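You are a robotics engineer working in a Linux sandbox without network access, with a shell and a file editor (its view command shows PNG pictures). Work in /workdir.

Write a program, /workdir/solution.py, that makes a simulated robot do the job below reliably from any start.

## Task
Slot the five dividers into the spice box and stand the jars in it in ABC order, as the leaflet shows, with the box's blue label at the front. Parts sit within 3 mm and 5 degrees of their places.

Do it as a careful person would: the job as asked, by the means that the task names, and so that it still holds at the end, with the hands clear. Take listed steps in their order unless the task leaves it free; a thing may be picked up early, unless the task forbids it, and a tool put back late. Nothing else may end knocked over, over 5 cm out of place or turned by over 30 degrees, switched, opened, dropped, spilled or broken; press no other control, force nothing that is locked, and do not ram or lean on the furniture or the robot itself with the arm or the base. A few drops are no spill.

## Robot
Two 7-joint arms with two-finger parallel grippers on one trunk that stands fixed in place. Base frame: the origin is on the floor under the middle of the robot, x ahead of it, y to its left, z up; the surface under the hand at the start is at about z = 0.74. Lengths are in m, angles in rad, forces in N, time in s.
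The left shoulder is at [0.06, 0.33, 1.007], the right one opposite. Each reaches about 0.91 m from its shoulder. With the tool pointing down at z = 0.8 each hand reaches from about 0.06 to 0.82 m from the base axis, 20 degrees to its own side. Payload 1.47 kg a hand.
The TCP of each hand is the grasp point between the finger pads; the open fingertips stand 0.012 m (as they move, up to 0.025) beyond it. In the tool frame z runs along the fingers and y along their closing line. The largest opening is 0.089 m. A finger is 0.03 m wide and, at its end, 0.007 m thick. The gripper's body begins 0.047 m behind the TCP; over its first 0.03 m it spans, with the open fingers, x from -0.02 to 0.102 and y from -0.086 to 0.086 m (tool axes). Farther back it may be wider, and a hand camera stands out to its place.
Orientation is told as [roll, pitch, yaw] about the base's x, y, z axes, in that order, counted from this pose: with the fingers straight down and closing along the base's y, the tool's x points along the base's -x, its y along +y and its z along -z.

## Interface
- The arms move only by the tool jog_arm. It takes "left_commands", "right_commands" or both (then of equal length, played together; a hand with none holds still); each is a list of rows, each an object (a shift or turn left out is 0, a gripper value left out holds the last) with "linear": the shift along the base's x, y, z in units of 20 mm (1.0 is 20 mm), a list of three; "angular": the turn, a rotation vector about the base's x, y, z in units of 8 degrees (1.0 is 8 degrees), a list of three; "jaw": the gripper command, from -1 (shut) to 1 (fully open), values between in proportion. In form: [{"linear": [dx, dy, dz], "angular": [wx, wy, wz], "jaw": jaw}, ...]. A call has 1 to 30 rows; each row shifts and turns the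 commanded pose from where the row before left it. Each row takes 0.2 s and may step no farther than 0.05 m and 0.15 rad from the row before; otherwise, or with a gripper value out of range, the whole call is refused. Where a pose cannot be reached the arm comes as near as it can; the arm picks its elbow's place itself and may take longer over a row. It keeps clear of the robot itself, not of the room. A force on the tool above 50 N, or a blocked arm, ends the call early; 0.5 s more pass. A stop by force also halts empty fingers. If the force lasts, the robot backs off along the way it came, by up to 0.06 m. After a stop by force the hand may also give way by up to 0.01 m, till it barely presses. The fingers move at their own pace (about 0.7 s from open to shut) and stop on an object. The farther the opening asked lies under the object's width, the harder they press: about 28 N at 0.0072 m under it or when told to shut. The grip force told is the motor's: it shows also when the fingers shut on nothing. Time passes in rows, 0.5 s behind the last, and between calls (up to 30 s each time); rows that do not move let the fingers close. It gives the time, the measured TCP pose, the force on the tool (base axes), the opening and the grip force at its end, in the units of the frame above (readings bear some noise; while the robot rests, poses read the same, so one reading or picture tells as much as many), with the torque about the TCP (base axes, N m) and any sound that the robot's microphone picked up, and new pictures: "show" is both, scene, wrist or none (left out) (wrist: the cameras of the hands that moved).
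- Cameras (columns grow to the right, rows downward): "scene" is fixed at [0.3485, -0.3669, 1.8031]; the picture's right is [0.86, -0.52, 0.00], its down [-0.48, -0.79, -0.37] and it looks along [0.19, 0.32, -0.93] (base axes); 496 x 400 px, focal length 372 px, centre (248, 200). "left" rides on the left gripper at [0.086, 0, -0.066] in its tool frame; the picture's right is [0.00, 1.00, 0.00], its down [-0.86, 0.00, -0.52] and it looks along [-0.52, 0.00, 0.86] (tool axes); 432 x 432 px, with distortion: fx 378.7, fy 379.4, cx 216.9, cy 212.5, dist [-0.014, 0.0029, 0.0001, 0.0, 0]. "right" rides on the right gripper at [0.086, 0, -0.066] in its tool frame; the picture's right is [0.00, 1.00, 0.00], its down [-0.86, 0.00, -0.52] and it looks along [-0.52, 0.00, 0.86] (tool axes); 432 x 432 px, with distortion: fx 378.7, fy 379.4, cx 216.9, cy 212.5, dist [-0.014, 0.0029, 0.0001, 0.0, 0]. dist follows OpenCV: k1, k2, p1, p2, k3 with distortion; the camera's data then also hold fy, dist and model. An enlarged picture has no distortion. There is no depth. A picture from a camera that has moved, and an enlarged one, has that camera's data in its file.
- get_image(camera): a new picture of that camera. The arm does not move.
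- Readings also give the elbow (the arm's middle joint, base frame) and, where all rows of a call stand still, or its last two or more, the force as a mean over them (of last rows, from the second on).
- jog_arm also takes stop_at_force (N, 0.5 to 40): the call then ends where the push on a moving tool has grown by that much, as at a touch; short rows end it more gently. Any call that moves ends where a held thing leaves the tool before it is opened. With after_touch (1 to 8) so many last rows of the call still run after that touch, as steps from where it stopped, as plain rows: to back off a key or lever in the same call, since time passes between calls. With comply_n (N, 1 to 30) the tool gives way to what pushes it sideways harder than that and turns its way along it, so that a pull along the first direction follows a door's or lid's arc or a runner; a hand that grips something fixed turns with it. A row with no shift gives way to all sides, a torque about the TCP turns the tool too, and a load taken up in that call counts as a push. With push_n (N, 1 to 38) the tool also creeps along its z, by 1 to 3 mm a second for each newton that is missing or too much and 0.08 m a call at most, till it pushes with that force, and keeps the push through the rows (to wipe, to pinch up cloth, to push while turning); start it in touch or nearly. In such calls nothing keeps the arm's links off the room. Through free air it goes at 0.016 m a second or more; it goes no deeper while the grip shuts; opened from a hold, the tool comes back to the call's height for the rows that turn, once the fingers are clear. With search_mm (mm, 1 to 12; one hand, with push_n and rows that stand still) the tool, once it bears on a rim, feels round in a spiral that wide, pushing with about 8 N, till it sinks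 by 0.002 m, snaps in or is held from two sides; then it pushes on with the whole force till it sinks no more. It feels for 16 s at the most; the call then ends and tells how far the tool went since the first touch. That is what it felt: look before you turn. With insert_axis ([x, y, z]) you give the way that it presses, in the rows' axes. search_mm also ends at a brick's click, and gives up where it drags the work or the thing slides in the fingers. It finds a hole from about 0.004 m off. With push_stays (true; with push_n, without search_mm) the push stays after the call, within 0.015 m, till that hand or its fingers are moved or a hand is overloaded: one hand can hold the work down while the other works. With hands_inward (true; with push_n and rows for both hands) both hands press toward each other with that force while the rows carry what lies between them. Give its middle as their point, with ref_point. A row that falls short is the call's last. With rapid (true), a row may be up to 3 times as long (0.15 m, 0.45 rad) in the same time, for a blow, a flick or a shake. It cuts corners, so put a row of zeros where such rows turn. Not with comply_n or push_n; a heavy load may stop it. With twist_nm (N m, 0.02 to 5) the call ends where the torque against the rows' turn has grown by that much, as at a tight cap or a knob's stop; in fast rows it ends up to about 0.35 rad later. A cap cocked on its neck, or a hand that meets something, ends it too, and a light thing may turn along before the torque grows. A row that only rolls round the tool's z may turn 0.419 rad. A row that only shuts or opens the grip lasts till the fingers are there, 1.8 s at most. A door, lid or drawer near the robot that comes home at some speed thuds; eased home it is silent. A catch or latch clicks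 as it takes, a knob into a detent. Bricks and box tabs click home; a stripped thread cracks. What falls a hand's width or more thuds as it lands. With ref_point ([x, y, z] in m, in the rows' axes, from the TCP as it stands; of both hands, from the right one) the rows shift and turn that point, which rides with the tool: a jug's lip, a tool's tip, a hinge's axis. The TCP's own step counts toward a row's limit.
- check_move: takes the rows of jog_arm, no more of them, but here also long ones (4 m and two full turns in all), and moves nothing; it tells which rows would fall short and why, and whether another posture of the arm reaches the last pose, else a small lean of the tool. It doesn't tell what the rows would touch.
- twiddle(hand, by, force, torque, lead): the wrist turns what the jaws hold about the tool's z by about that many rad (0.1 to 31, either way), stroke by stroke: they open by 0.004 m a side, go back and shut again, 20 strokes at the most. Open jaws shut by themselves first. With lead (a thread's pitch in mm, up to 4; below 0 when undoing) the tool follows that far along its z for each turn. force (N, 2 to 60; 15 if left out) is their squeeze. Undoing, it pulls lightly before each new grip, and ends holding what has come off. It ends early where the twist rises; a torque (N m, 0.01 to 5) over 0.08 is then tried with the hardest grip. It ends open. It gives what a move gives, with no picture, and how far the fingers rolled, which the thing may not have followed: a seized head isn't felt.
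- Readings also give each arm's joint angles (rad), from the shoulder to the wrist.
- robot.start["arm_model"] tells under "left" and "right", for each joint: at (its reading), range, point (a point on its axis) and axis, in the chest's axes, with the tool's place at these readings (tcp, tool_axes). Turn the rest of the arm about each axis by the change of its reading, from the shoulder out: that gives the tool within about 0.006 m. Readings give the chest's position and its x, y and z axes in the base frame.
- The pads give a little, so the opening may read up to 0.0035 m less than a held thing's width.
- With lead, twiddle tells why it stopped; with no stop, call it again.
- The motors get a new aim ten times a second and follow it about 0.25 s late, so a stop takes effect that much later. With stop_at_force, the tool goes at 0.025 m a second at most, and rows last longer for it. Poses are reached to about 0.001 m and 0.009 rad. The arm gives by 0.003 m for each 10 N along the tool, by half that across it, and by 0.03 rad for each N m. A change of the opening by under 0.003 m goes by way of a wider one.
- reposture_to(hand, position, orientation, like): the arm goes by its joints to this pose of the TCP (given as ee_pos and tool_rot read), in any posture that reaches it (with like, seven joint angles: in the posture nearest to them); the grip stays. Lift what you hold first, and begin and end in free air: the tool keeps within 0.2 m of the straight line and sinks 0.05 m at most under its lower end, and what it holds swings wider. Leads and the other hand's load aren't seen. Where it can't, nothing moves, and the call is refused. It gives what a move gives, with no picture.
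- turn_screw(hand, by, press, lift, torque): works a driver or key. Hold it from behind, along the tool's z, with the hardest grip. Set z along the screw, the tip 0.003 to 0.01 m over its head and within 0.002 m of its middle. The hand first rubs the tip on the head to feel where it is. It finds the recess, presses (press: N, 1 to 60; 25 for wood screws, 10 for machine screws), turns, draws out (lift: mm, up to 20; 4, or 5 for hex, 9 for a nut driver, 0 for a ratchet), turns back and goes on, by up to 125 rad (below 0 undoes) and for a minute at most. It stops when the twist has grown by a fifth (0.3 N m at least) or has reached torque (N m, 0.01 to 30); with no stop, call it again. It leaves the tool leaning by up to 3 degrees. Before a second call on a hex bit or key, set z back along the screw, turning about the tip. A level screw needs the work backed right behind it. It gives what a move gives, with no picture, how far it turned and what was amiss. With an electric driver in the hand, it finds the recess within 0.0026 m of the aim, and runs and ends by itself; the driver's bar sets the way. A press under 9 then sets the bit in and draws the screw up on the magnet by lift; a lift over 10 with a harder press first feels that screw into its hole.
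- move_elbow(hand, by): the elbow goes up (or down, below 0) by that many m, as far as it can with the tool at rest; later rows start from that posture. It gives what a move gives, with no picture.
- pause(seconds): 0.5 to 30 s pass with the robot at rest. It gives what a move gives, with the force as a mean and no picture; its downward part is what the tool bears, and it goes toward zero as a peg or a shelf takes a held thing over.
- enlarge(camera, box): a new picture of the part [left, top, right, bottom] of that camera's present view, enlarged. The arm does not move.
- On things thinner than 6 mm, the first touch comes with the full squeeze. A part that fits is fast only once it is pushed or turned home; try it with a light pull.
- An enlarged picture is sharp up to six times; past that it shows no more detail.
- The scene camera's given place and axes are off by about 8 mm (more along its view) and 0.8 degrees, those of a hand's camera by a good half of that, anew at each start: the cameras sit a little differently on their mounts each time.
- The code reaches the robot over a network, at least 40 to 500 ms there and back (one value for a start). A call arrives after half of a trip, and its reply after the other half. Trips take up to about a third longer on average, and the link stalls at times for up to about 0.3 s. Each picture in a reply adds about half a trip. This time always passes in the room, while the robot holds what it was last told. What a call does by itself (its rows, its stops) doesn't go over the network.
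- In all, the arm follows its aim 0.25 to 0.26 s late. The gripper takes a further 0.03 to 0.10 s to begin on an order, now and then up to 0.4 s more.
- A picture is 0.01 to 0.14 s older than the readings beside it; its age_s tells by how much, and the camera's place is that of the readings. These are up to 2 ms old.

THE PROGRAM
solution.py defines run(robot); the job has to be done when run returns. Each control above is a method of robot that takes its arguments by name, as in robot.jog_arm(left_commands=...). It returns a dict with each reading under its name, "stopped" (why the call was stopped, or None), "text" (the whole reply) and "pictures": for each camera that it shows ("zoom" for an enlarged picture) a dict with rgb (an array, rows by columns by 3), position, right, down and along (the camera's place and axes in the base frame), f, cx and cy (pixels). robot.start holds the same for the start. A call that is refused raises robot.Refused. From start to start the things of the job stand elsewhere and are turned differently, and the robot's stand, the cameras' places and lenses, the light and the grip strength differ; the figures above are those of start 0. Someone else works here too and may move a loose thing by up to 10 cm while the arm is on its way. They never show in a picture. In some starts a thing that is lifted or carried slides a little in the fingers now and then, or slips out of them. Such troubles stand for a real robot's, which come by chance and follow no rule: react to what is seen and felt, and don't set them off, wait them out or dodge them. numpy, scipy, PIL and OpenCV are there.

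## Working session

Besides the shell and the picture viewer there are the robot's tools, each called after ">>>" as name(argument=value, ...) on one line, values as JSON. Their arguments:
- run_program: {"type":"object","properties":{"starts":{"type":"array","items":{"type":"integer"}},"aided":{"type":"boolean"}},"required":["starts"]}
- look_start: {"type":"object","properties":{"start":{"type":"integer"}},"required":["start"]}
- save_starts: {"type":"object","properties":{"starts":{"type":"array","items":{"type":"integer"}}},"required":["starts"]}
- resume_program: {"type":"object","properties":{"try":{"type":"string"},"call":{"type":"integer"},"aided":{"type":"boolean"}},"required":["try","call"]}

Start 0 reads:
time_s: 0.0
left_ee_pos: [0.4822, 0.2801, 1.0252]
left_tool_rot: [0.0, 0.0, 0.0]
left_wrist_force: [-0.8, 0.6, -0.2]
left_ft_torque: [-0.02, 0.01, -0.01]
left_gripper_width: 0.0887
left_grip_force: 0.1
left_joint angles: [1.318, -0.396, -1.031, 2.053, -0.351, 1.316, -2.728]
left_elbow: [0.0809, 0.429, 1.2871]
right_ee_pos: [0.4888, -0.2151, 0.9966]
right_tool_rot: [0.0, 0.0, 0.0]
right_wrist_force: [-0.8, 0.1, -0.3]
right_ft_torque: [-0.01, -0.01, 0.04]
right_gripper_width: 0.0888
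right_grip_force: 0.1
right_joint angles: [1.768, -0.536, -1.276, 2.04, -0.529, 1.311, -2.454]
right_elbow: [0.1364, -0.4524, 1.2645]
chest position: [-0.0001, 0.0001, 1.0069]
chest axes: [[1.0, 0.0, 0.0], [0.0, 1.0, 0.0], [0.0, 0.0, 1.0]]
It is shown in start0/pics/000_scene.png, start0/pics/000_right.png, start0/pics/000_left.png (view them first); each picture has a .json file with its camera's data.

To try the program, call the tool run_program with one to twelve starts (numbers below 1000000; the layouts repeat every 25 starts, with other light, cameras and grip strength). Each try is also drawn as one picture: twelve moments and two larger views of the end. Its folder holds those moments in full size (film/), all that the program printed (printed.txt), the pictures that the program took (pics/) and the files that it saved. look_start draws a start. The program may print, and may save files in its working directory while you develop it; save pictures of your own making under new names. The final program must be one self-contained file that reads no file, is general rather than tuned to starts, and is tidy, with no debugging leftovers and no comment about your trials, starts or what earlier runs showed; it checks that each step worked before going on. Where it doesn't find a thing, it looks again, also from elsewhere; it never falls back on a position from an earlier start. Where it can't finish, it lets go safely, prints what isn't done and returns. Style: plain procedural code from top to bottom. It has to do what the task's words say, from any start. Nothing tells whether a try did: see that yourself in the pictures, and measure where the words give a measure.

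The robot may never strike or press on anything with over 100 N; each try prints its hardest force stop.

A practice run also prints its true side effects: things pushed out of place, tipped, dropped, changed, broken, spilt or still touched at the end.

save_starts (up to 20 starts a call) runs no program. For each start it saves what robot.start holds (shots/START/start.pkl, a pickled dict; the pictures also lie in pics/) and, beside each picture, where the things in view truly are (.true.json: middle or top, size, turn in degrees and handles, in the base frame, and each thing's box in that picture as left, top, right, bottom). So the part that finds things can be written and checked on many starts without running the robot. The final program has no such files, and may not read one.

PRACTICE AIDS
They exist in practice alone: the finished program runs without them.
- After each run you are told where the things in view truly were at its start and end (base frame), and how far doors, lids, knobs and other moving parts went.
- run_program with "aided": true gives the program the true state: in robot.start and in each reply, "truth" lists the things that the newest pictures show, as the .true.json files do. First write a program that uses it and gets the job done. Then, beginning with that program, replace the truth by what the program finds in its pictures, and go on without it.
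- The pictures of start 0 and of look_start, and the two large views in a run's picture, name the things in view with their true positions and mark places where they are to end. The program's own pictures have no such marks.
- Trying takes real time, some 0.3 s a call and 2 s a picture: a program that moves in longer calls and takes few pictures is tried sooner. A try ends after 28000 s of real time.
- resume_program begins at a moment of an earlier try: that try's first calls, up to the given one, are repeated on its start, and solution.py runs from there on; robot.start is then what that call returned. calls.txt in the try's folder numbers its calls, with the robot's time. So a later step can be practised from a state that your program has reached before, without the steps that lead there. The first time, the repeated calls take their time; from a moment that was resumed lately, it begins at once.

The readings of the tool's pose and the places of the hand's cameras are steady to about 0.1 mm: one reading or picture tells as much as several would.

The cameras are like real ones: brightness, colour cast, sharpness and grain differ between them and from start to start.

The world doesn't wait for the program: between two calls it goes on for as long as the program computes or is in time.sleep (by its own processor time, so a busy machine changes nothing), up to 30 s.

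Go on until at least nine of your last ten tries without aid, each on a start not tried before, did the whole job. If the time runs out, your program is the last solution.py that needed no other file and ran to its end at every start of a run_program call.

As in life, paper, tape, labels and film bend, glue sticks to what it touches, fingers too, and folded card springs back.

```bash
cd /workdir; ls -laR . | head -50; cat start0/pics/*.json; nproc; python3 -c "import cv2, scipy, numpy; print(cv2.__version__, scipy.__version__, numpy.__version__)"; pip list 2>/dev/null
```

```text
.:
total 16
drwxr-xr-x  4 agent agent 4096 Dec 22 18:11 .
drwxr-xr-x 22 root  root  4096 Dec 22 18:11 ..
drwxr-xr-x  2 agent agent 4096 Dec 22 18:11 pics
drwxr-xr-x  3 agent agent 4096 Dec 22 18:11 start0

./pics:
total 8
drwxr-xr-x 2 agent agent 4096 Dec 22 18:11 .
drwxr-xr-x 4 agent agent 4096 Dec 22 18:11 ..

./start0:
total 12
drwxr-xr-x 3 agent agent 4096 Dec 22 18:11 .
drwxr-xr-x 4 agent agent 4096 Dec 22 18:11 ..
drwxr-xr-x 2 agent agent 4096 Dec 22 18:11 pics

./start0/pics:
total 772
drwxr-xr-x 2 agent agent   4096 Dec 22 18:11 .
drwxr-xr-x 3 agent agent   4096 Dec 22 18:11 ..
-rw-r--r-- 1 agent agent    268 Jan  1  1970 000_left.json
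-rw-r--r-- 1 agent agent 225478 Jan  1  1970 000_left.png
-rw-r--r-- 1 agent agent    271 Jan  1  1970 000_right.json
-rw-r--r-- 1 agent agent 236726 Jan  1  1970 000_right.png
-rw-r--r-- 1 agent agent    195 Jan  1  1970 000_scene.json
-rw-r--r-- 1 agent agent 301169 Jan  1  1970 000_scene.png
{"position": [0.3956, 0.2804, 1.0907], "right": [-0.0, 1.0, -0.0005], "down": [0.8554, 0.0002, 0.5179], "along": [0.5179, -0.0004, -0.8554], "f": 378.7, "cx": 216.9, "cy": 212.5, "fy": 379.4, "dist": [-0.014, 0.0029, 0.0001, 0.0, 0], "model": "radial", "age_s": 0.105}{"position": [0.4025, -0.2142, 1.0624], "right": [0.0002, 1.0, -0.0004], "down": [0.8555, 0.0001, 0.5177], "along": [0.5177, -0.0005, -0.8555], "f": 378.7, "cx": 216.9, "cy": 212.5, "fy": 379.4, "dist": [-0.014, 0.0029, 0.0001, 0.0, 0], "model": "radial", "age_s": 0.094}{"position": [0.3485, -0.3669, 1.8031], "right": [0.856, -0.517, 0.0], "down": [-0.48, -0.7946, -0.3718], "along": [0.1922, 0.3182, -0.9283], "f": 371.7, "cx": 248.0, "cy": 200.0, "age_s": 0.082}2
4.12.0 1.16.1 2.3.5
```

View /workdir/start0/pics/000_scene.png

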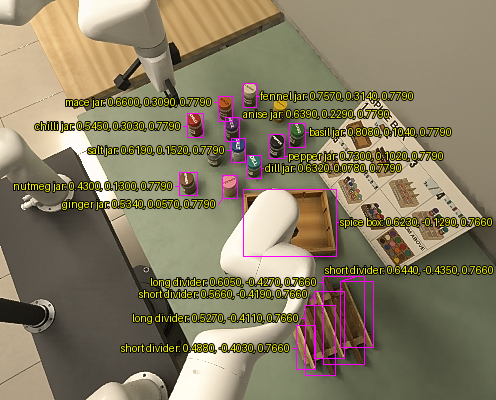

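View /workdir/start0/pics/000_right.png

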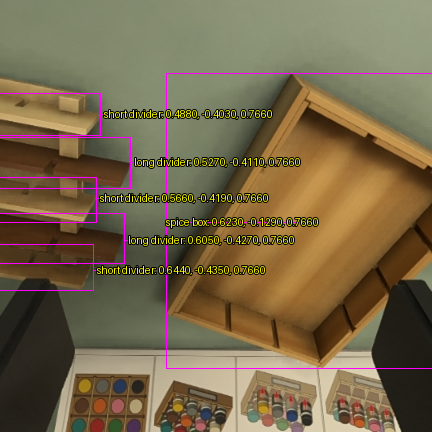

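View /workdir/start0/pics/000_left.png

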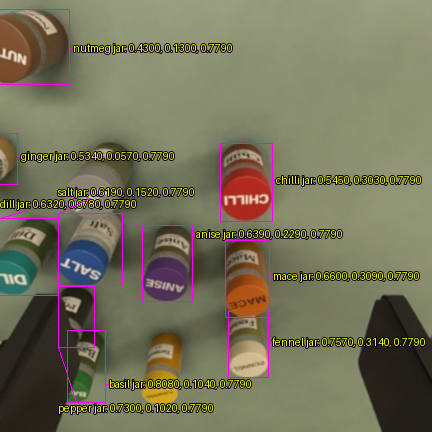

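>>> save_starts(starts=[0,1,2,3,4,5,6,7,8,9,10,11,12,13,14,15,16,17,18,19])

```text
shots/0: start.pkl, pics/000_scene.true.json, pics/000_right.true.json, pics/000_left.true.json
shots/1: start.pkl, pics/000_scene.true.json, pics/000_right.true.json, pics/000_left.true.json
shots/2: start.pkl, pics/000_scene.true.json, pics/000_right.true.json, pics/000_left.true.json
shots/3: start.pkl, pics/000_scene.true.json, pics/000_right.true.json, pics/000_left.true.json
shots/4: start.pkl, pics/000_scene.true.json, pics/000_right.true.json, pics/000_left.true.json
shots/5: start.pkl, pics/000_scene.true.json, pics/000_right.true.json, pics/000_left.true.json
shots/6: start.pkl, pics/000_scene.true.json, pics/000_right.true.json, pics/000_left.true.json
shots/7: start.pkl, pics/000_scene.true.json, pics/000_right.true.json, pics/000_left.true.json
shots/8: start.pkl, pics/000_scene.true.json, pics/000_right.true.json, pics/000_left.true.json
shots/9: start.pkl, pics/000_scene.true.json, pics/000_right.true.json, pics/000_left.true.json
shots/10: start.pkl, pics/000_scene.true.json, pics/000_right.true.json, pics/000_left.true.json
shots/11: start.pkl, pics/000_scene.true.json, pics/000_right.true.json, pics/000_left.true.json
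shots/12: start.pkl, pics/000_scene.true.json, pics/000_right.true.json, pics/000_left.true.json
shots/13: start.pkl, pics/000_scene.true.json, pics/000_right.true.json, pics/000_left.true.json
shots/14: start.pkl, pics/000_scene.true.json, pics/000_right.true.json, pics/000_left.true.json
shots/15: start.pkl, pics/000_scene.true.json, pics/000_right.true.json, pics/000_left.true.json
shots/16: start.pkl, pics/000_scene.true.json, pics/000_right.true.json, pics/000_left.true.json
shots/17: start.pkl, pics/000_scene.true.json, pics/000_right.true.json, pics/000_left.true.json
shots/18: start.pkl, pics/000_scene.true.json, pics/000_right.true.json, pics/000_left.true.json
shots/19: start.pkl, pics/000_scene.true.json, pics/000_right.true.json, pics/000_left.true.json
```

>>> look_start(start=1)

```text
time_s: 0.0
left_ee_pos: [0.4588, 0.2728, 1.0303]
left_tool_rot: [0.0, 0.0, 0.0]
left_wrist_force: [0.7, 0.8, -0.7]
left_ft_torque: [0.04, 0.01, -0.01]
left_gripper_width: 0.0886
left_grip_force: 0.0
left_joint angles: [1.218, -0.45, -0.899, 2.11, -0.358, 1.339, -2.684]
left_elbow: [0.0646, 0.436, 1.2854]
right_ee_pos: [0.3781, -0.1022, 1.0947]
right_tool_rot: [0.0, 0.0, 0.0]
right_wrist_force: [0.0, 0.2, 0.8]
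right_ft_torque: [-0.01, 0.01, -0.01]
right_gripper_width: 0.0887
right_grip_force: 0.1
right_joint angles: [0.906, -0.302, -0.236, 1.974, -0.07, 1.461, -2.454]
right_elbow: [0.0459, -0.3674, 1.3018]
chest position: [-0.0001, 0.0002, 1.007]
chest axes: [[1.0, 0.0, 0.0], [0.0, 1.0, 0.0], [0.0, 0.0, 1.0]]
pictures: runs/002_start1/pics/000_scene.png, runs/002_start1/pics/000_right.png, runs/002_start1/pics/000_left.png
```

>>> save_starts(starts=[20,21,22,23,24,25,26,50])

```text
shots/20: start.pkl, pics/000_scene.true.json, pics/000_right.true.json, pics/000_left.true.json
shots/21: start.pkl, pics/000_scene.true.json, pics/000_right.true.json, pics/000_left.true.json
shots/22: start.pkl, pics/000_scene.true.json, pics/000_right.true.json, pics/000_left.true.json
shots/23: start.pkl, pics/000_scene.true.json, pics/000_right.true.json, pics/000_left.true.json
shots/24: start.pkl, pics/000_scene.true.json, pics/000_right.true.json, pics/000_left.true.json
shots/25: start.pkl, pics/000_scene.true.json, pics/000_right.true.json, pics/000_left.true.json
shots/26: start.pkl, pics/000_scene.true.json, pics/000_right.true.json, pics/000_left.true.json
shots/50: start.pkl, pics/000_scene.true.json, pics/000_right.true.json, pics/000_left.true.json
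```

```bash
cd /workdir; cat shots/0/pics/000_scene.true.json; echo; python3 -c "
import pickle
s=pickle.load(open('shots/0/start.pkl','rb'))
for k,v in s.items():
    if k=='pictures':
        for c,p in v.items(): print(c,{a:(b if a!='rgb' else b.shape) for a,b in p.items()})
    else: print(k,repr(v))
"
```

```text
{"time_s": 0.0, "things": [{"name": "spice box", "centre": [0.623, -0.129, 0.766], "size": [0.247, 0.189, 0.052], "yaw": 153.0, "tilt": 0, "foot_top_z": [0.74, 0.792], "box": [243, 189, 336, 256]}, {"name": "long divider", "centre": [0.605, -0.427, 0.766], "size": [0.233, 0.005, 0.04], "yaw": -102.0, "tilt": 0, "foot_top_z": [0.746, 0.786], "box": [323, 276, 364, 364]}, {"name": "long divider", "centre": [0.527, -0.411, 0.766], "size": [0.233, 0.005, 0.04], "yaw": -102.0, "tilt": 0, "foot_top_z": [0.746, 0.786], "box": [305, 305, 335, 375]}, {"name": "short divider", "centre": [0.488, -0.403, 0.766], "size": [0.175, 0.005, 0.04], "yaw": -102.0, "tilt": 0, "foot_top_z": [0.746, 0.786], "box": [296, 325, 315, 369]}, {"name": "short divider", "centre": [0.566, -0.419, 0.766], "size": [0.175, 0.005, 0.04], "yaw": -102.0, "tilt": 0, "foot_top_z": [0.746, 0.786], "box": [314, 291, 344, 358]}, {"name": "short divider", "centre": [0.644, -0.435, 0.766], "size": [0.175, 0.005, 0.04], "yaw": -102.0, "tilt": 0, "foot_top_z": [0.746, 0.786], "box": [340, 281, 373, 347]}, {"name": "anise jar", "centre": [0.639, 0.229, 0.779], "size": [0.043, 0.043, 0.078], "yaw": -104.0, "tilt": 0, "foot_top_z": [0.74, 0.818], "box": [225, 117, 239, 141]}, {"name": "basil jar", "centre": [0.808, 0.104, 0.779], "size": [0.043, 0.043, 0.078], "yaw": -105.0, "tilt": 0, "foot_top_z": [0.74, 0.818], "box": [289, 123, 305, 147]}, {"name": "chilli jar", "centre": [0.545, 0.303, 0.779], "size":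 [0.043, 0.043, 0.078], "yaw": -87.0, "tilt": 0, "foot_top_z": [0.74, 0.818], "box": [187, 113, 203, 137]}, {"name": "dill jar", "centre": [0.632, 0.078, 0.779], "size": [0.043, 0.043, 0.078], "yaw": -93.0, "tilt": 0, "foot_top_z": [0.74, 0.818], "box": [247, 155, 261, 178]}, {"name": "fennel jar", "centre": [0.757, 0.314, 0.779], "size": [0.043, 0.043, 0.078], "yaw": -69.0, "tilt": 0, "foot_top_z": [0.74, 0.818], "box": [243, 83, 256, 107]}, {"name": "ginger jar", "centre": [0.534, 0.057, 0.779], "size": [0.043, 0.043, 0.078], "yaw": 175.0, "tilt": 0, "foot_top_z": [0.74, 0.818], "box": [222, 175, 237, 198]}, {"name": "mace jar", "centre": [0.66, 0.309, 0.779], "size": [0.043, 0.043, 0.078], "yaw": -73.0, "tilt": 0, "foot_top_z": [0.74, 0.818], "box": [218, 96, 232, 121]}, {"name": "nutmeg jar", "centre": [0.43, 0.13, 0.779], "size": [0.043, 0.043, 0.078], "yaw": -109.0, "tilt": 0, "foot_top_z": [0.74, 0.818], "box": [179, 172, 197, 195]}, {"name": "pepper jar", "centre": [0.73, 0.102, 0.779], "size": [0.043, 0.043, 0.078], "yaw": -79.0, "tilt": 0, "foot_top_z": [0.74, 0.818], "box": [269, 134, 284, 158]}, {"name": "salt jar", "centre": [0.619, 0.152, 0.779], "size": [0.043, 0.043, 0.078], "yaw": -121.0, "tilt": 0, "foot_top_z": [0.74, 0.818], "box": [231, 138, 245, 162]}]}
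stopped None
text 'time_s: 0.0\nleft_ee_pos: [0.4822, 0.2801, 1.0252]\nleft_tool_rot: [0.0, 0.0, 0.0]\nleft_wrist_force: [-0.8, 0.6, -0.2]\nleft_ft_torque: [-0.02, 0.01, -0.01]\nleft_gripper_width: 0.0887\nleft_grip_force: 0.1\nleft_joint angles: [1.318, -0.396, -1.031, 2.053, -0.351, 1.316, -2.728]\nleft_elbow: [0.0809, 0.429, 1.2871]\nright_ee_pos: [0.4888, -0.2151, 0.9966]\nright_tool_rot: [0.0, 0.0, 0.0]\nright_wrist_force: [-0.8, 0.1, -0.3]\nright_ft_torque: [-0.01, -0.01, 0.04]\nright_gripper_width: 0.0888\nright_grip_force: 0.1\nright_joint angles: [1.768, -0.536, -1.276, 2.04, -0.529, 1.311, -2.454]\nright_elbow: [0.1364, -0.4524, 1.2645]\nchest position: [-0.0001, 0.0001, 1.0069]\nchest axes: [[1.0, 0.0, 0.0], [0.0, 1.0, 0.0], [0.0, 0.0, 1.0]]'
time_s 0.0
left_ee_pos [0.4822, 0.2801, 1.0252]
left_tool_rot [0.0, 0.0, 0.0]
left_wrist_force [-0.8, 0.6, -0.2]
left_ft_torque [-0.02, 0.01, -0.01]
left_gripper_width 0.0887
left_grip_force 0.1
left_joint angles [1.318, -0.396, -1.031, 2.053, -0.351, 1.316, -2.728]
left_elbow [0.0809, 0.429, 1.2871]
right_ee_pos [0.4888, -0.2151, 0.9966]
right_tool_rot [0.0, 0.0, 0.0]
right_wrist_force [-0.8, 0.1, -0.3]
right_ft_torque [-0.01, -0.01, 0.04]
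right_gripper_width 0.0888
right_grip_force 0.1
right_joint angles [1.768, -0.536, -1.276, 2.04, -0.529, 1.311, -2.454]
right_elbow [0.1364, -0.4524, 1.2645]
chest position [-0.0001, 0.0001, 1.0069]
chest axes [[1.0, 0.0, 0.0], [0.0, 1.0, 0.0], [0.0, 0.0, 1.0]]
scene {'position': array([ 0.3485, -0.3669,  1.8031]), 'right': array([ 0.856, -0.517,  0.   ]), 'down': array([-0.48  , -0.7946, -0.3718]), 'along': array([ 0.1922,  0.3182, -0.9283]), 'f': 371.7, 'cx': 248.0, 'cy': 200.0, 'age_s': 0.082, 'rgb': (400, 496, 3)}
right {'position': array([ 0.4025, -0.2142,  1.0624]), 'right': array([ 2.e-04,  1.e+00, -4.e-04]), 'down': array([8.555e-01, 1.000e-04, 5.177e-01]), 'along': array([ 5.177e-01, -5.000e-04, -8.555e-01]), 'f': 378.7, 'cx': 216.9, 'cy': 212.5, 'fy': 379.4, 'dist': array([-0.014 ,  0.0029,  0.0001,  0.    ,  0.    ]), 'model': 'radial', 'age_s': 0.094, 'rgb': (432, 432, 3)}
left {'position': array([0.3956, 0.2804, 1.0907]), 'right': array([-0.e+00,  1.e+00, -5.e-04]), 'down': array([8.554e-01, 2.000e-04, 5.179e-01]), 'along': array([ 5.179e-01, -4.000e-04, -8.554e-01]), 'f': 378.7, 'cx': 216.9, 'cy': 212.5, 'fy': 379.4, 'dist': array([-0.014 ,  0.0029,  0.0001,  0.    ,  0.    ]), 'model': 'radial', 'age_s': 0.105, 'rgb': (432, 432, 3)}
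arm_model {'left': {'at': [1.31755, -0.39706, -1.03219, 2.05268, -0.35029, 1.31598, -2.72795], 'range': [[-3.05433, 3.05433], [-2.02458, 2.05949], [-3.05433, 3.05433], [-0.05236, 3.15905], [-3.05433, 3.05433], [-1.65806, 3.10669], [-3.05433, 3.05433]], 'point': [[0.06, 0.33, 0.0], [0.06, 0.33, 0.0], [0.0316, 0.4397, 0.2702], [0.0815, 0.4269, 0.2806], [0.4125, 0.3108, 0.2649], [0.4125, 0.3108, 0.2649], [0.4821, 0.2803, 0.1679]], 'axis': [[0.0, 0.0, -1.0], [0.9681, 0.2506, 0.0], [0.0969, -0.3743, -0.9222], [0.2982, 0.8949, -0.3319], [-0.8863, 0.3887, 0.2517], [0.4017, 0.9158, 0.0003], [-0.0005, -0.0001, 1.0]], 'slides': [False, False, False, False, False, False, False], 'tcp': [0.4822, 0.2803, 0.0181], 'tool_axes': [[-1.0, -0.0003, -0.0005], [-0.0003, 1.0, 0.0001], [0.0005, 0.0001, -1.0]]}, 'right': {'at': [1.76837, -0.53547, -1.27531, 2.04099, -0.52971, 1.31039, -2.45428], 'range': [[-3.05433, 3.05433], [-2.02458, 2.05949], [-3.05433, 3.05433], [-0.05236, 3.15905], [-3.05433, 3.05433], [-1.65806, 3.10669], [-3.05433, 3.05433]], 'point': [[0.06, -0.33, 0.0], [0.06, -0.33, 0.0], [0.0893, -0.4766, 0.252], [0.136, -0.4538, 0.2598], [0.43, -0.2632, 0.2363], [0.43, -0.2632, 0.2363], [0.4888, -0.215, 0.1394]], 'axis': [[0.0, 0.0, 1.0], [-0.9806, -0.1962, 0.0], [0.1001, -0.5003, 0.8601], [-0.447, 0.7496, 0.4881], [0.7471, 0.613, -0.2572], [-0.6343, 0.7731, -0.0002], [0.0003, 0.0, -1.0]], 'slides': [False, False, False, False, False, False, False], 'tcp': [0.4888, -0.215, -0.0104], 'tool_axes': [[-1.0, 0.0001, -0.0003], [0.0001, 1.0, 0.0], [0.0003, 0.0, -1.0]]}}
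```

View /workdir/runs/002_start1/pics/000_scene.png

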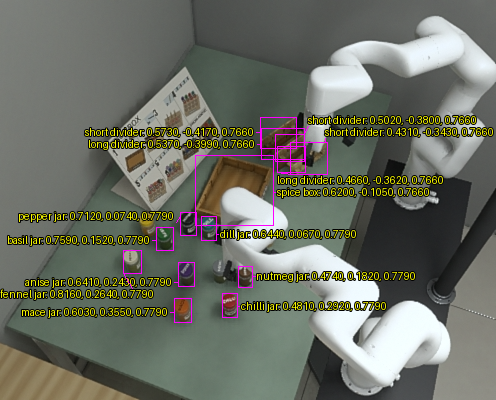

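```bash
cd /workdir; mkdir -p v; cat > mont.py <<'E'
import pickle,sys,numpy as np,cv2
def mont(ims,cols,fn):
    h=max(i.shape[0] for i in ims); w=max(i.shape[1] for i in ims)
    rows=(len(ims)+cols-1)//cols
    M=np.zeros((rows*h,cols*w,3),np.uint8)
    for k,i in enumerate(ims):
        M[k//cols*h:k//cols*h+i.shape[0],k%cols*w:k%cols*w+i.shape[1]]=i
    cv2.imwrite(fn,M[:,:,::-1])
if __name__=='__main__':
  for g in range(3):
    ims=[]
    for s in list(range(27))[g*9:g*9+9]:
        S=pickle.load(open(f'shots/{s}/start.pkl','rb'))
        im=S['pictures']['scene']['rgb'].copy()
        cv2.putText(im,str(s),(5,20),0,0.7,(255,255,0),2)
        ims.append(im)
    mont(ims,3,f'v/scenes{g}.png')
E
python3 mont.py
python3 - <<'E'
import json,pickle,numpy as np
for s in list(range(27))+[50]:
    S=pickle.load(open(f'/workdir/shots/{s}/start.pkl','rb'))
    T={}
    for c in ['scene','left','right']:
        for t in json.load(open(f'/workdir/shots/{s}/pics/000_{c}.true.json'))['things']:
            T[(t['name'],tuple(t['centre']))]=t
    T=list(T.values())
    box=[t for t in T if 'box' in t['name']]
    div=[t for t in T if 'divider' in t['name']]
    jars=[t for t in T if 'jar' in t['name']]
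    J=np.array([t['centre'] for t in jars])
    p=S['pictures']['scene']
    print(s,'box',[(b['centre'],b['size'],b['yaw']) for b in box],'div',len(div),np.round(np.mean([d['centre'] for d in div],0),3),set(d['yaw'] for d in div),''.join(d['name'][0] for d in sorted(div,key=lambda d:d['centre'][0])),set(tuple(d['size']) for d in div))
    print('    jars',len(jars),J.min(0),J.max(0),set(tuple(d['size']) for d in jars),' '.join(sorted(t['name'][:-4] for t in jars)),'cam',p['position'],p['f'],p['rgb'].shape,[t['name'] for t in T if t not in box+div+jars])
E
```

```text
0 box [([0.623, -0.129, 0.766], [0.247, 0.189, 0.052], 153.0)] div 5 [ 0.566 -0.419  0.766] {-102.0} slsls {(0.233, 0.005, 0.04), (0.175, 0.005, 0.04)}
    jars 10 [0.43  0.057 0.779] [0.808 0.314 0.779] {(0.043, 0.043, 0.078)} anise basil chilli dill fennel ginger mace nutmeg pepper salt cam [ 0.3485 -0.3669  1.8031] 371.7 (400, 496, 3) []
1 box [([0.62, -0.105, 0.766], [0.247, 0.189, 0.052], -88.0)] div 5 [ 0.502 -0.38   0.766] {-118.0} slsls {(0.233, 0.005, 0.04), (0.175, 0.005, 0.04)}
    jars 10 [0.457 0.026 0.779] [0.816 0.355 0.779] {(0.043, 0.043, 0.078)} anise basil chilli dill fennel ginger mace nutmeg pepper salt cam [0.1948 0.9116 2.2868] 549.5 (400, 496, 3) []
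2 box [([0.691, -0.124, 0.766], [0.247, 0.189, 0.052], -84.0)] div 5 [ 0.648 -0.425  0.766] {-113.0} slsls {(0.233, 0.005, 0.04), (0.175, 0.005, 0.04)}
    jars 10 [0.534 0.073 0.779] [0.843 0.325 0.779] {(0.043, 0.043, 0.078)} anise basil chilli dill fennel ginger mace nutmeg pepper salt cam [0.117  1.0395 2.0962] 549.5 (400, 496, 3) []
3 box [([0.574, -0.117, 0.766], [0.247, 0.189, 0.052], -97.0)] div 5 [ 0.654 -0.397  0.766] {-102.0} slsls {(0.233, 0.005, 0.04), (0.175, 0.005, 0.04)}
    jars 10 [0.431 0.025 0.779] [0.849 0.328 0.779] {(0.043, 0.043, 0.078)} anise basil chilli dill fennel ginger mace nutmeg pepper salt cam [0.3911 0.4373 1.6949] 364.3 (400, 496, 3) []
4 box [([0.692, -0.115, 0.766], [0.247, 0.189, 0.052], -96.0)] div 5 [ 0.601 -0.404  0.766] {-85.0} slsls {(0.233, 0.005, 0.04), (0.175, 0.005, 0.04)}
    jars 10 [ 0.582 -0.04   0.779] [0.876 0.342 0.779] {(0.043, 0.043, 0.078)} anise basil chilli dill fennel ginger mace nutmeg pepper salt cam [0.4139 0.6233 1.4996] 448.1 (400, 496, 3) []
5 box [([0.622, -0.063, 0.766], [0.247, 0.189, 0.052], -85.0)] div 5 [ 0.562 -0.364  0.766] {-68.0} slsls {(0.233, 0.005, 0.04), (0.175, 0.005, 0.04)}
    jars 10 [0.537 0.12  0.779] [0.872 0.409 0.779] {(0.043, 0.043, 0.078)} anise basil chilli dill fennel ginger mace nutmeg pepper salt cam [ 0.5    -0.5963  1.6646] 333.5 (400, 496, 3) []
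6 box [([0.61, -0.138, 0.766], [0.247, 0.189, 0.052], -95.0)] div 5 [ 0.611 -0.449  0.766] {-64.0} slsls {(0.233, 0.005, 0.04), (0.175, 0.005, 0.04)}
    jars 10 [ 0.437 -0.03   0.779] [0.802 0.334 0.779] {(0.043, 0.043, 0.078)} anise basil chilli dill fennel ginger mace nutmeg pepper salt cam [0.0618 0.516  1.7542] 507.7 (400, 496, 3) []
7 box [([0.593, -0.011, 0.766], [0.247, 0.189, 0.052], -80.0)] div 5 [ 0.549 -0.296  0.766] {-59.0} slsls {(0.233, 0.005, 0.04), (0.175, 0.005, 0.04)}
    jars 10 [0.473 0.167 0.779] [0.812 0.44  0.779] {(0.043, 0.043, 0.078)} anise basil chilli dill fennel ginger mace nutmeg pepper salt cam [0.1446 1.1494 2.1859] 549.5 (400, 496, 3) []
8 box [([0.694, 0.02, 0.766], [0.247, 0.189, 0.052], -93.0)] div 5 [ 0.58  -0.274  0.766] {-52.0} slsls {(0.233, 0.005, 0.04), (0.175, 0.005, 0.04)}
    jars 10 [0.514 0.129 0.779] [0.79  0.498 0.779] {(0.043, 0.043, 0.078)} anise basil chilli dill fennel ginger mace nutmeg pepper salt cam [0.4901 0.6814 1.6438] 398.9 (400, 496, 3) []
9 box [([0.628, -0.165, 0.766], [0.247, 0.189, 0.052], -78.0)] div 5 [ 0.635 -0.453  0.766] {-113.0} slsls {(0.233, 0.005, 0.04), (0.175, 0.005, 0.04)}
    jars 10 [0.517 0.027 0.779] [0.852 0.295 0.779] {(0.043, 0.043, 0.078)} anise basil chilli dill fennel ginger mace nutmeg pepper salt cam [ 0.3873 -0.1792  1.8444] 410.6 (400, 496, 3) []
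10 box [([0.653, -0.074, 0.766], [0.247, 0.189, 0.052], -94.0)] div 5 [ 0.528 -0.365  0.766] {-116.0} slsls {(0.233, 0.005, 0.04), (0.175, 0.005, 0.04)}
    jars 10 [0.474 0.021 0.779] [0.849 0.404 0.779] {(0.043, 0.043, 0.078)} anise basil chilli dill fennel ginger mace nutmeg pepper salt cam [0.3404 1.1018 1.5614] 549.5 (400, 496, 3) []
11 box [([0.641, -0.044, 0.766], [0.247, 0.189, 0.052], -90.0)] div 5 [ 0.564 -0.314  0.766] {-110.0} slsls {(0.233, 0.005, 0.04), (0.175, 0.005, 0.04)}
    jars 10 [0.53  0.16  0.779] [0.796 0.45  0.779] {(0.043, 0.043, 0.078)} anise basil chilli dill fennel ginger mace nutmeg pepper salt cam [0.3329 0.7896 1.4184] 453.1 (400, 496, 3) []
12 box [([0.726, -0.069, 0.766], [0.247, 0.189, 0.052], -96.0)] div 5 [ 0.736 -0.366  0.766] {-61.0} slsls {(0.233, 0.005, 0.04), (0.175, 0.005, 0.04)}
    jars 10 [0.558 0.033 0.779] [0.914 0.394 0.779] {(0.043, 0.043, 0.078)} anise basil chilli dill fennel ginger mace nutmeg pepper salt cam [0.621  0.7267 1.5213] 409.9 (400, 496, 3) []
13 box [([0.644, 0.016, 0.766], [0.247, 0.189, 0.052], 4.0)] div 5 [ 0.608 -0.264  0.766] {-121.0} slsls {(0.233, 0.005, 0.04), (0.175, 0.005, 0.04)}
    jars 10 [0.453 0.166 0.779] [0.801 0.448 0.779] {(0.043, 0.043, 0.078)} anise basil chilli dill fennel ginger mace nutmeg pepper salt cam [0.3027 0.9168 1.897 ] 549.5 (400, 496, 3) []
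14 box [([0.638, -0.135, 0.766], [0.247, 0.189, 0.052], -96.0)] div 5 [ 0.647 -0.439  0.766] {-105.0} slsls {(0.233, 0.005, 0.04), (0.175, 0.005, 0.04)}
    jars 10 [0.502 0.064 0.779] [0.837 0.35  0.779] {(0.043, 0.043, 0.078)} anise basil chilli dill fennel ginger mace nutmeg pepper salt cam [ 0.3928 -0.3054  1.8541] 332.1 (400, 496, 3) []
15 box [([0.637, 0.035, 0.766], [0.247, 0.189, 0.052], -90.0)] div 5 [ 0.571 -0.263  0.766] {-119.0} slsls {(0.233, 0.005, 0.04), (0.175, 0.005, 0.04)}
    jars 10 [0.455 0.213 0.779] [0.828 0.505 0.779] {(0.043, 0.043, 0.078)} anise basil chilli dill fennel ginger mace nutmeg pepper salt cam [-0.1504  0.8474  2.2453] 549.5 (400, 496, 3) []
16 box [([0.617, -0.132, 0.766], [0.247, 0.189, 0.052], -86.0)] div 5 [ 0.687 -0.409  0.766] {-54.0} slsls {(0.233, 0.005, 0.04), (0.175, 0.005, 0.04)}
    jars 10 [0.525 0.    0.779] [0.786 0.343 0.779] {(0.043, 0.043, 0.078)} anise basil chilli dill fennel ginger mace nutmeg pepper salt cam [ 0.2664 -0.1325  1.9415] 442.5 (400, 496, 3) []
17 box [([0.598, 0.01, 0.766], [0.247, 0.189, 0.052], -176.0)] div 5 [ 0.571 -0.258  0.766] {-52.0} slsls {(0.233, 0.005, 0.04), (0.175, 0.005, 0.04)}
    jars 10 [0.472 0.158 0.779] [0.774 0.492 0.779] {(0.043, 0.043, 0.078)} anise basil chilli dill fennel ginger mace nutmeg pepper salt cam [-0.0569 -0.4519  1.9978] 549.5 (400, 496, 3) []
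18 box [([0.565, -0.071, 0.766], [0.247, 0.189, 0.052], -98.0)] div 5 [ 0.623 -0.399  0.766] {-56.0} slsls {(0.233, 0.005, 0.04), (0.175, 0.005, 0.04)}
    jars 10 [0.437 0.03  0.779] [0.803 0.373 0.779] {(0.043, 0.043, 0.078)} anise basil chilli dill fennel ginger mace nutmeg pepper salt cam [0.2685 0.8907 1.7948] 549.5 (400, 496, 3) []
19 box [([0.588, -0.167, 0.766], [0.247, 0.189, 0.052], -88.0)] div 5 [ 0.518 -0.468  0.766] {-60.0} slsls {(0.233, 0.005, 0.04), (0.175, 0.005, 0.04)}
    jars 10 [ 0.437 -0.043  0.779] [0.841 0.308 0.779] {(0.043, 0.043, 0.078)} anise basil chilli dill fennel ginger mace nutmeg pepper salt cam [-0.1765  0.2649  1.3879] 389.2 (400, 496, 3) []
20 box [([0.582, -0.004, 0.766], [0.247, 0.189, 0.052], 178.0)] div 5 [ 0.627 -0.257  0.766] {-111.0} slsls {(0.233, 0.005, 0.04), (0.175, 0.005, 0.04)}
    jars 10 [0.44  0.159 0.779] [0.799 0.492 0.779] {(0.043, 0.043, 0.078)} anise basil chilli dill fennel ginger mace nutmeg pepper salt cam [0.0174 1.107  2.1992] 549.5 (400, 496, 3) []
21 box [([0.64, 0.042, 0.766], [0.247, 0.189, 0.052], -91.0)] div 5 [ 0.553 -0.228  0.766] {-65.0} slsls {(0.233, 0.005, 0.04), (0.175, 0.005, 0.04)}
    jars 10 [0.488 0.147 0.779] [0.863 0.509 0.779] {(0.043, 0.043, 0.078)} anise basil chilli dill fennel ginger mace nutmeg pepper salt cam [ 0.4584 -0.1012  1.8138] 333.3 (400, 496, 3) []
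22 box [([0.599, -0.077, 0.766], [0.247, 0.189, 0.052], -19.0)] div 5 [ 0.623 -0.396  0.766] {-115.0} slsls {(0.233, 0.005, 0.04), (0.175, 0.005, 0.04)}
    jars 10 [0.488 0.11  0.779] [0.84  0.369 0.779] {(0.043, 0.043, 0.078)} anise basil chilli dill fennel ginger mace nutmeg pepper salt cam [0.4766 0.7525 1.47  ] 434.7 (400, 496, 3) []
23 box [([0.633, -0.125, 0.766], [0.247, 0.189, 0.052], -82.0)] div 5 [ 0.543 -0.417  0.766] {-97.0} slsls {(0.233, 0.005, 0.04), (0.175, 0.005, 0.04)}
    jars 10 [0.464 0.076 0.779] [0.785 0.305 0.779] {(0.043, 0.043, 0.078)} anise basil chilli dill fennel ginger mace nutmeg pepper salt cam [0.0414 0.9733 2.1253] 549.5 (400, 496, 3) []
24 box [([0.587, -0.127, 0.766], [0.247, 0.189, 0.052], -94.0)] div 5 [ 0.591 -0.435  0.766] {-92.0} slsls {(0.233, 0.005, 0.04), (0.175, 0.005, 0.04)}
    jars 10 [ 0.426 -0.001  0.779] [0.839 0.374 0.779] {(0.043, 0.043, 0.078)} anise basil chilli dill fennel ginger mace nutmeg pepper salt cam [0.196  0.6053 1.9998] 549.0 (400, 496, 3) []
25 box [([0.623, -0.129, 0.766], [0.247, 0.189, 0.052], 153.0)] div 5 [ 0.566 -0.419  0.766] {-102.0} slsls {(0.233, 0.005, 0.04), (0.175, 0.005, 0.04)}
    jars 10 [0.43  0.057 0.779] [0.808 0.314 0.779] {(0.043, 0.043, 0.078)} anise basil chilli dill fennel ginger mace nutmeg pepper salt cam [-0.0024  0.9246  2.1439] 549.5 (400, 496, 3) []
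26 box [([0.62, -0.105, 0.766], [0.247, 0.189, 0.052], -88.0)] div 5 [ 0.502 -0.38   0.766] {-118.0} slsls {(0.233, 0.005, 0.04), (0.175, 0.005, 0.04)}
    jars 10 [0.457 0.026 0.779] [0.816 0.355 0.779] {(0.043, 0.043, 0.078)} anise basil chilli dill fennel ginger mace nutmeg pepper salt cam [ 0.0109 -0.6812  1.3895] 549.5 (400, 496, 3) []
50 box [([0.623, -0.129, 0.766], [0.247, 0.189, 0.052], 153.0)] div 5 [ 0.566 -0.419  0.766] {-102.0} slsls {(0.233, 0.005, 0.04), (0.175, 0.005, 0.04)}
    jars 10 [0.43  0.057 0.779] [0.808 0.314 0.779] {(0.043, 0.043, 0.078)} anise basil chilli dill fennel ginger mace nutmeg pepper salt cam [-0.0906  0.8285  2.1763] 549.5 (400, 496, 3) []
```

View /workdir/v/scenes0.png

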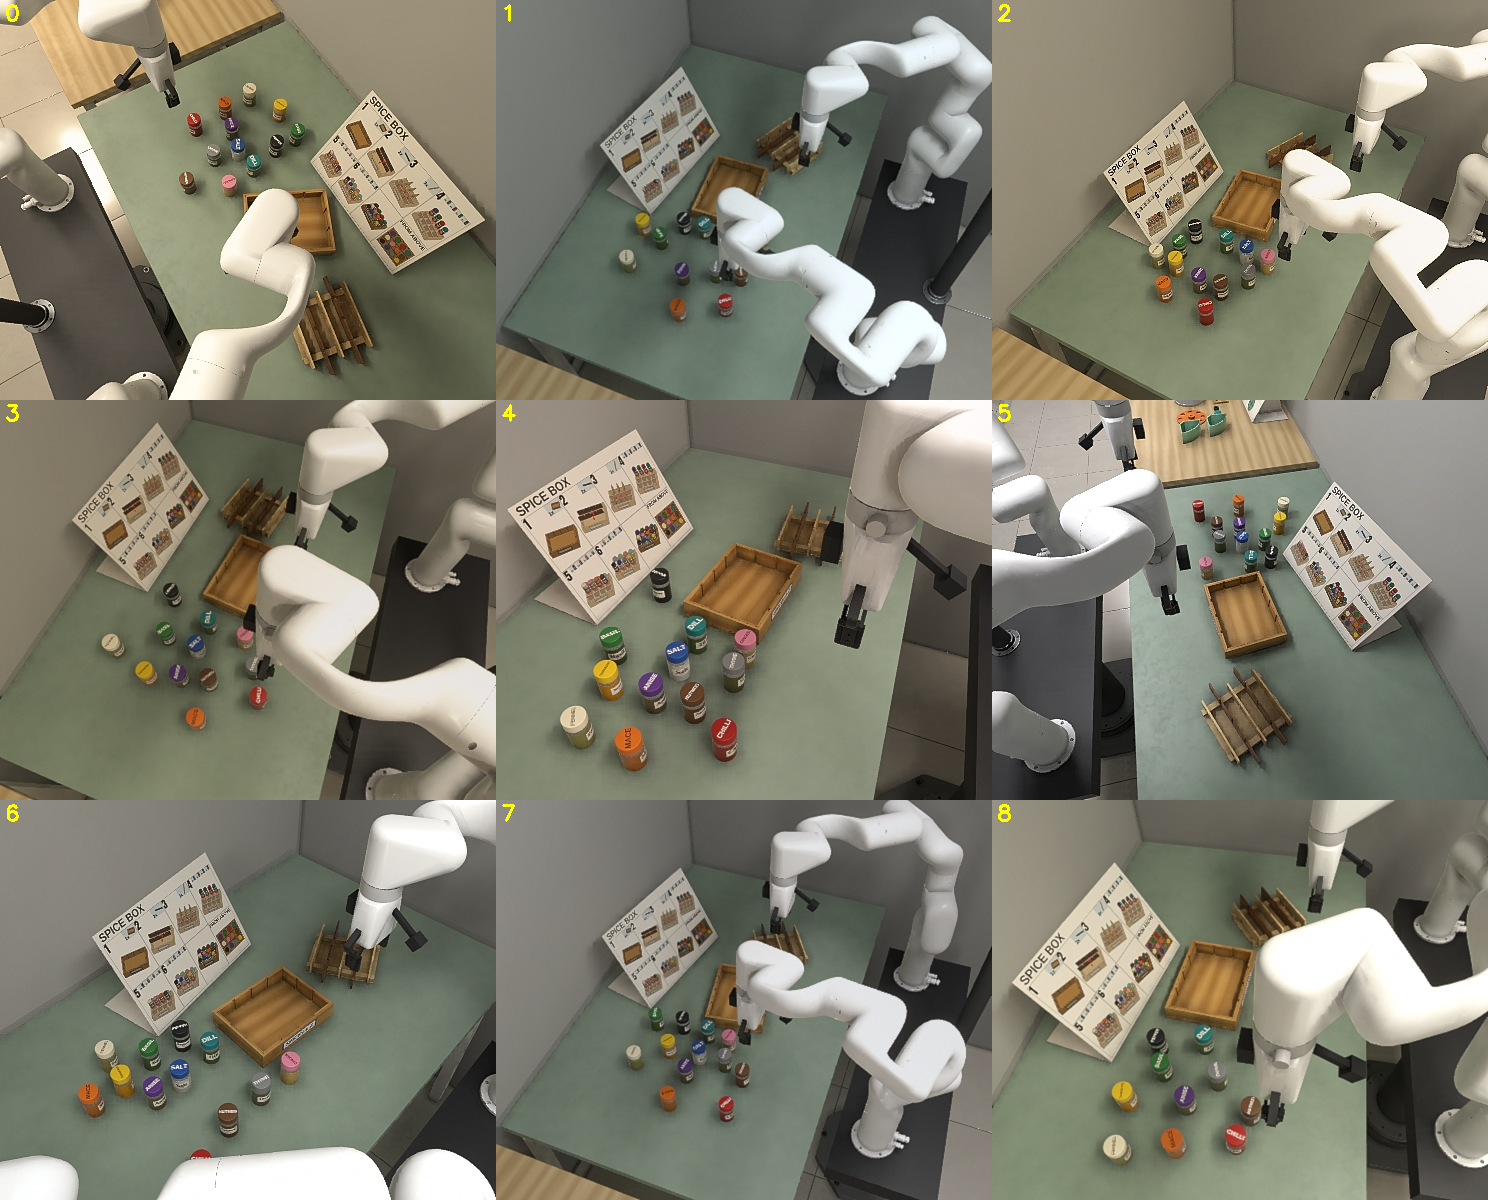

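View /workdir/v/scenes1.png

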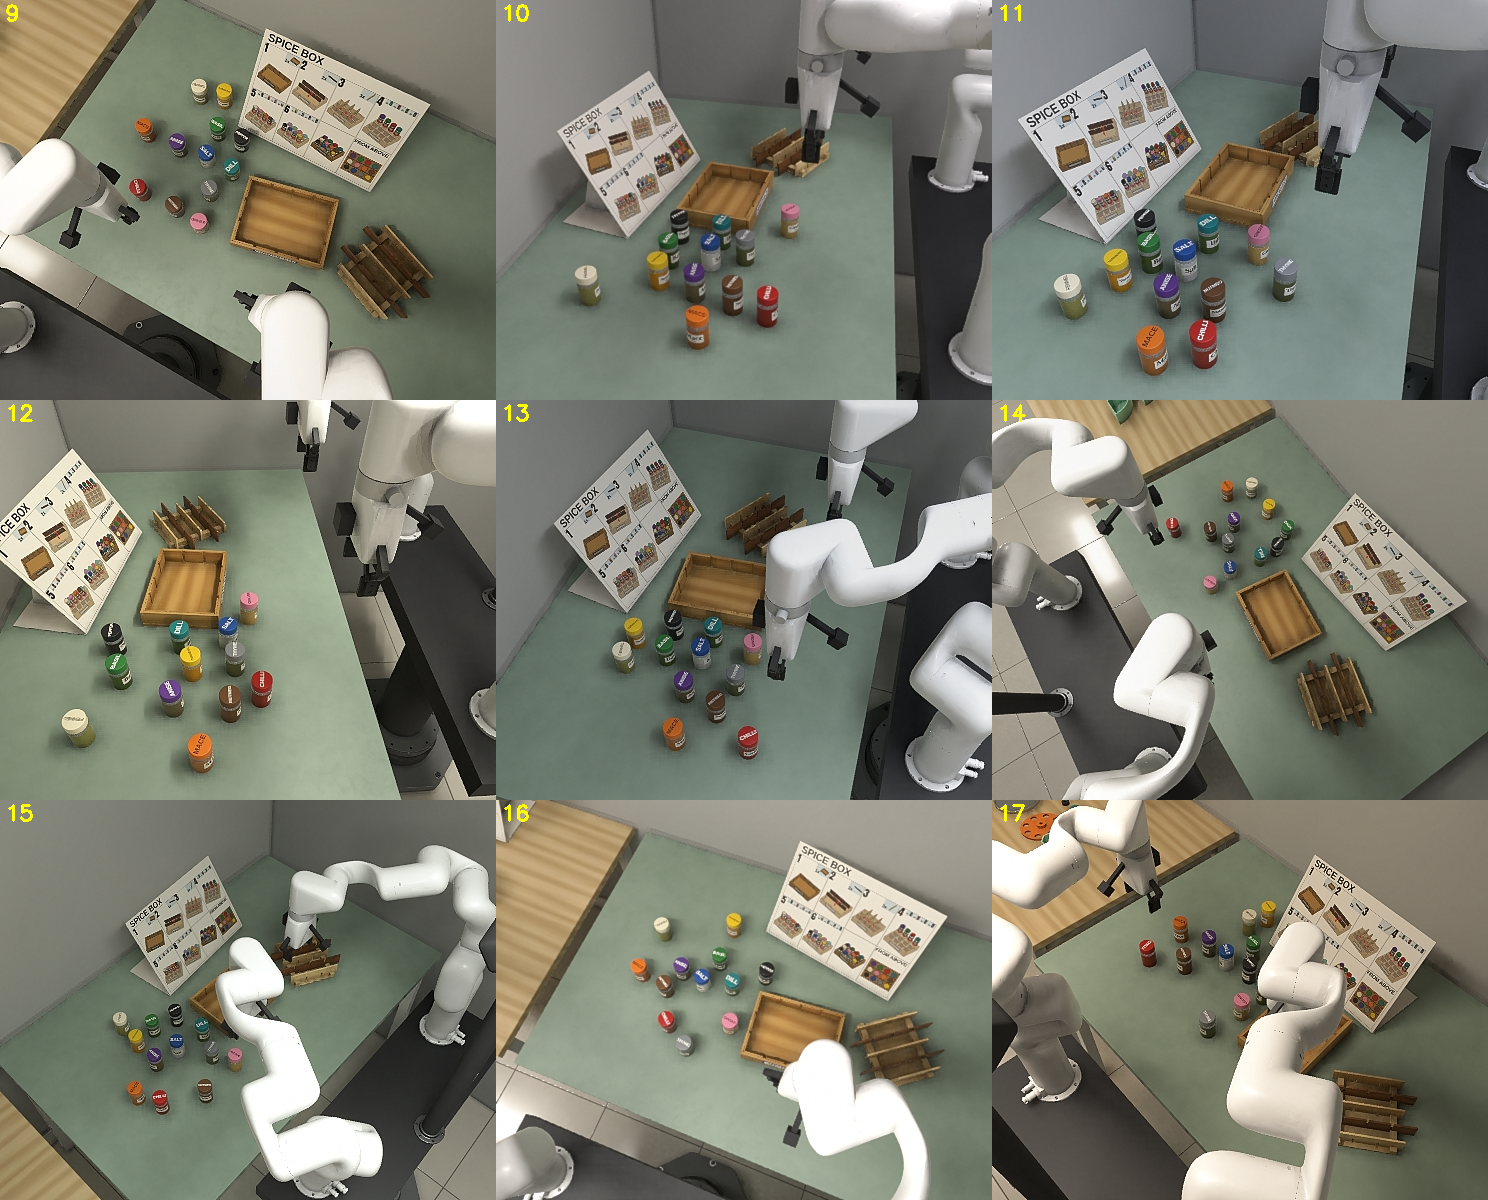

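View /workdir/v/scenes2.png

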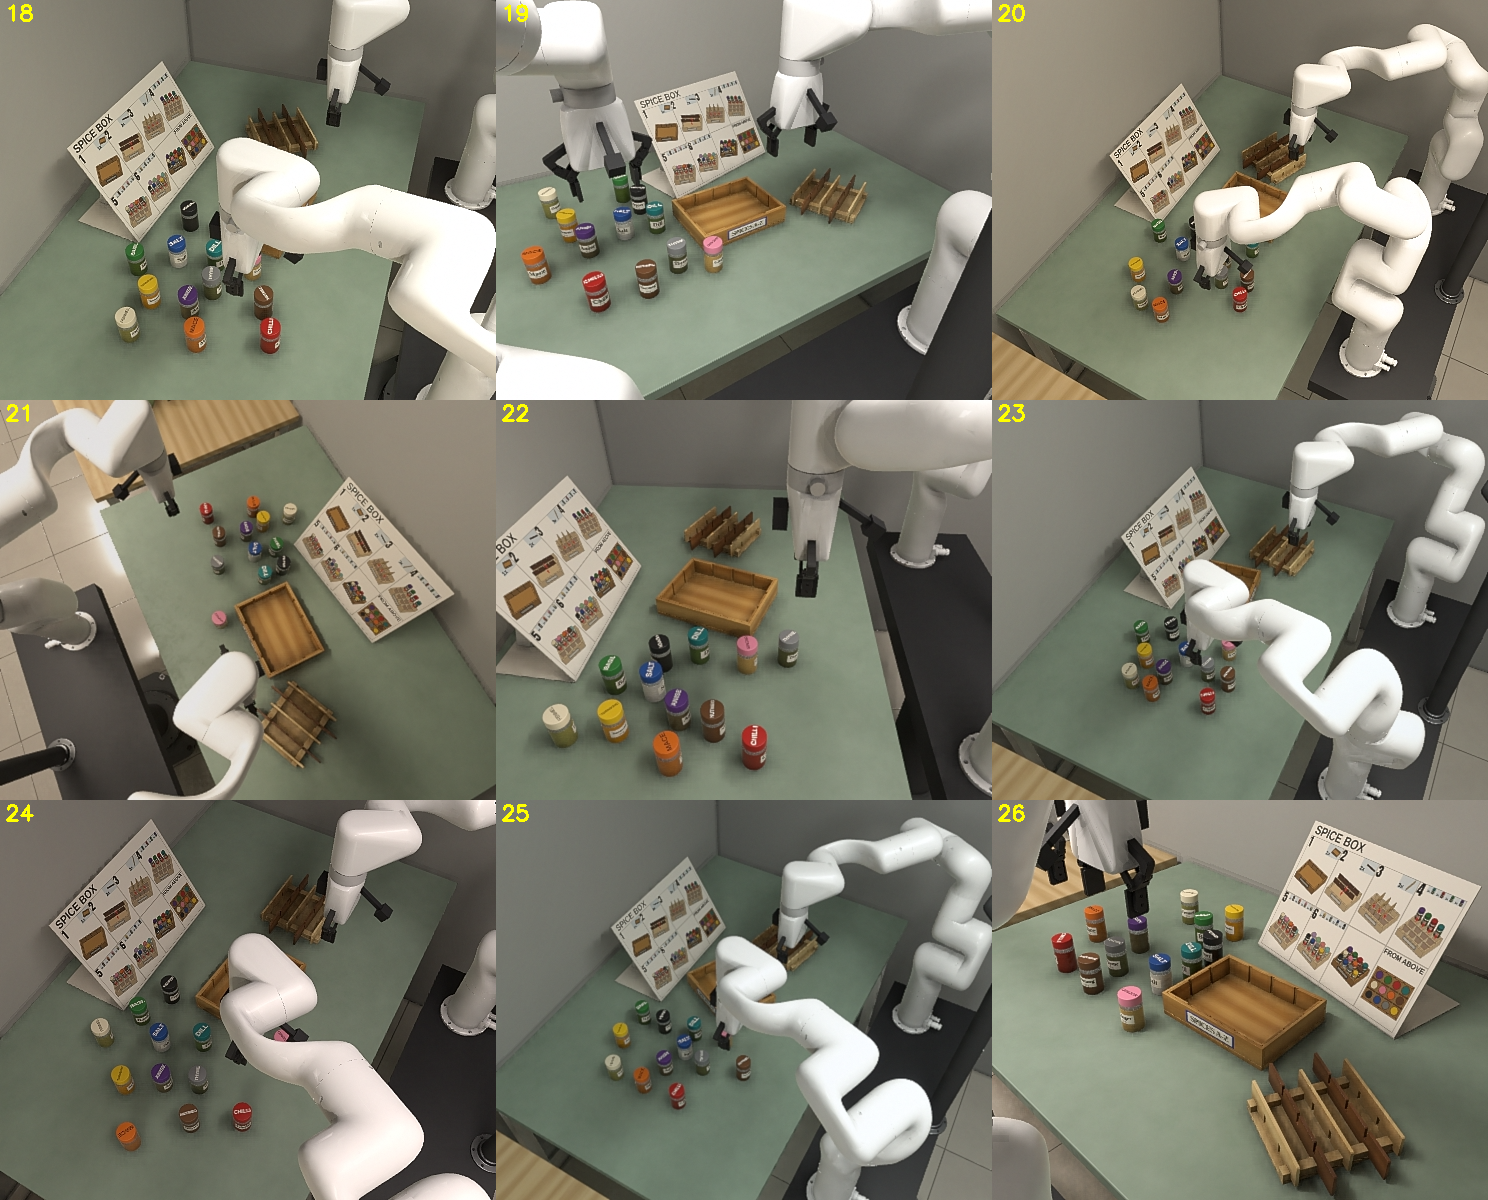

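```bash
cd /workdir; cat > solution.py <<'E'
import cv2
def run(robot):
    def z(cam,box,name):
        r=robot.enlarge(camera=cam,box=box)
        p=r['pictures']['zoom']
        print(name,{a:(b if a!='rgb' else b.shape) for a,b in p.items()}, r['time_s'])
        cv2.imwrite(name+'.png',p['rgb'][:,:,::-1])
    z('scene',[260,10,496,230],'leaf')
    z('scene',[290,20,390,110],'leaf1')
    z('scene',[380,60,480,150],'leaf2')
    z('scene',[260,90,360,180],'leaf3')
    z('scene',[350,130,450,220],'leaf4')
    z('scene',[160,140,340,280],'box')
    z('scene',[240,240,420,400],'rack')
    z('scene',[50,80,260,250],'jars')
    print([k for k in dir(robot) if not k.startswith('_')])
    print(robot.start.get('truth'))
E
```

```text
(no output)
```

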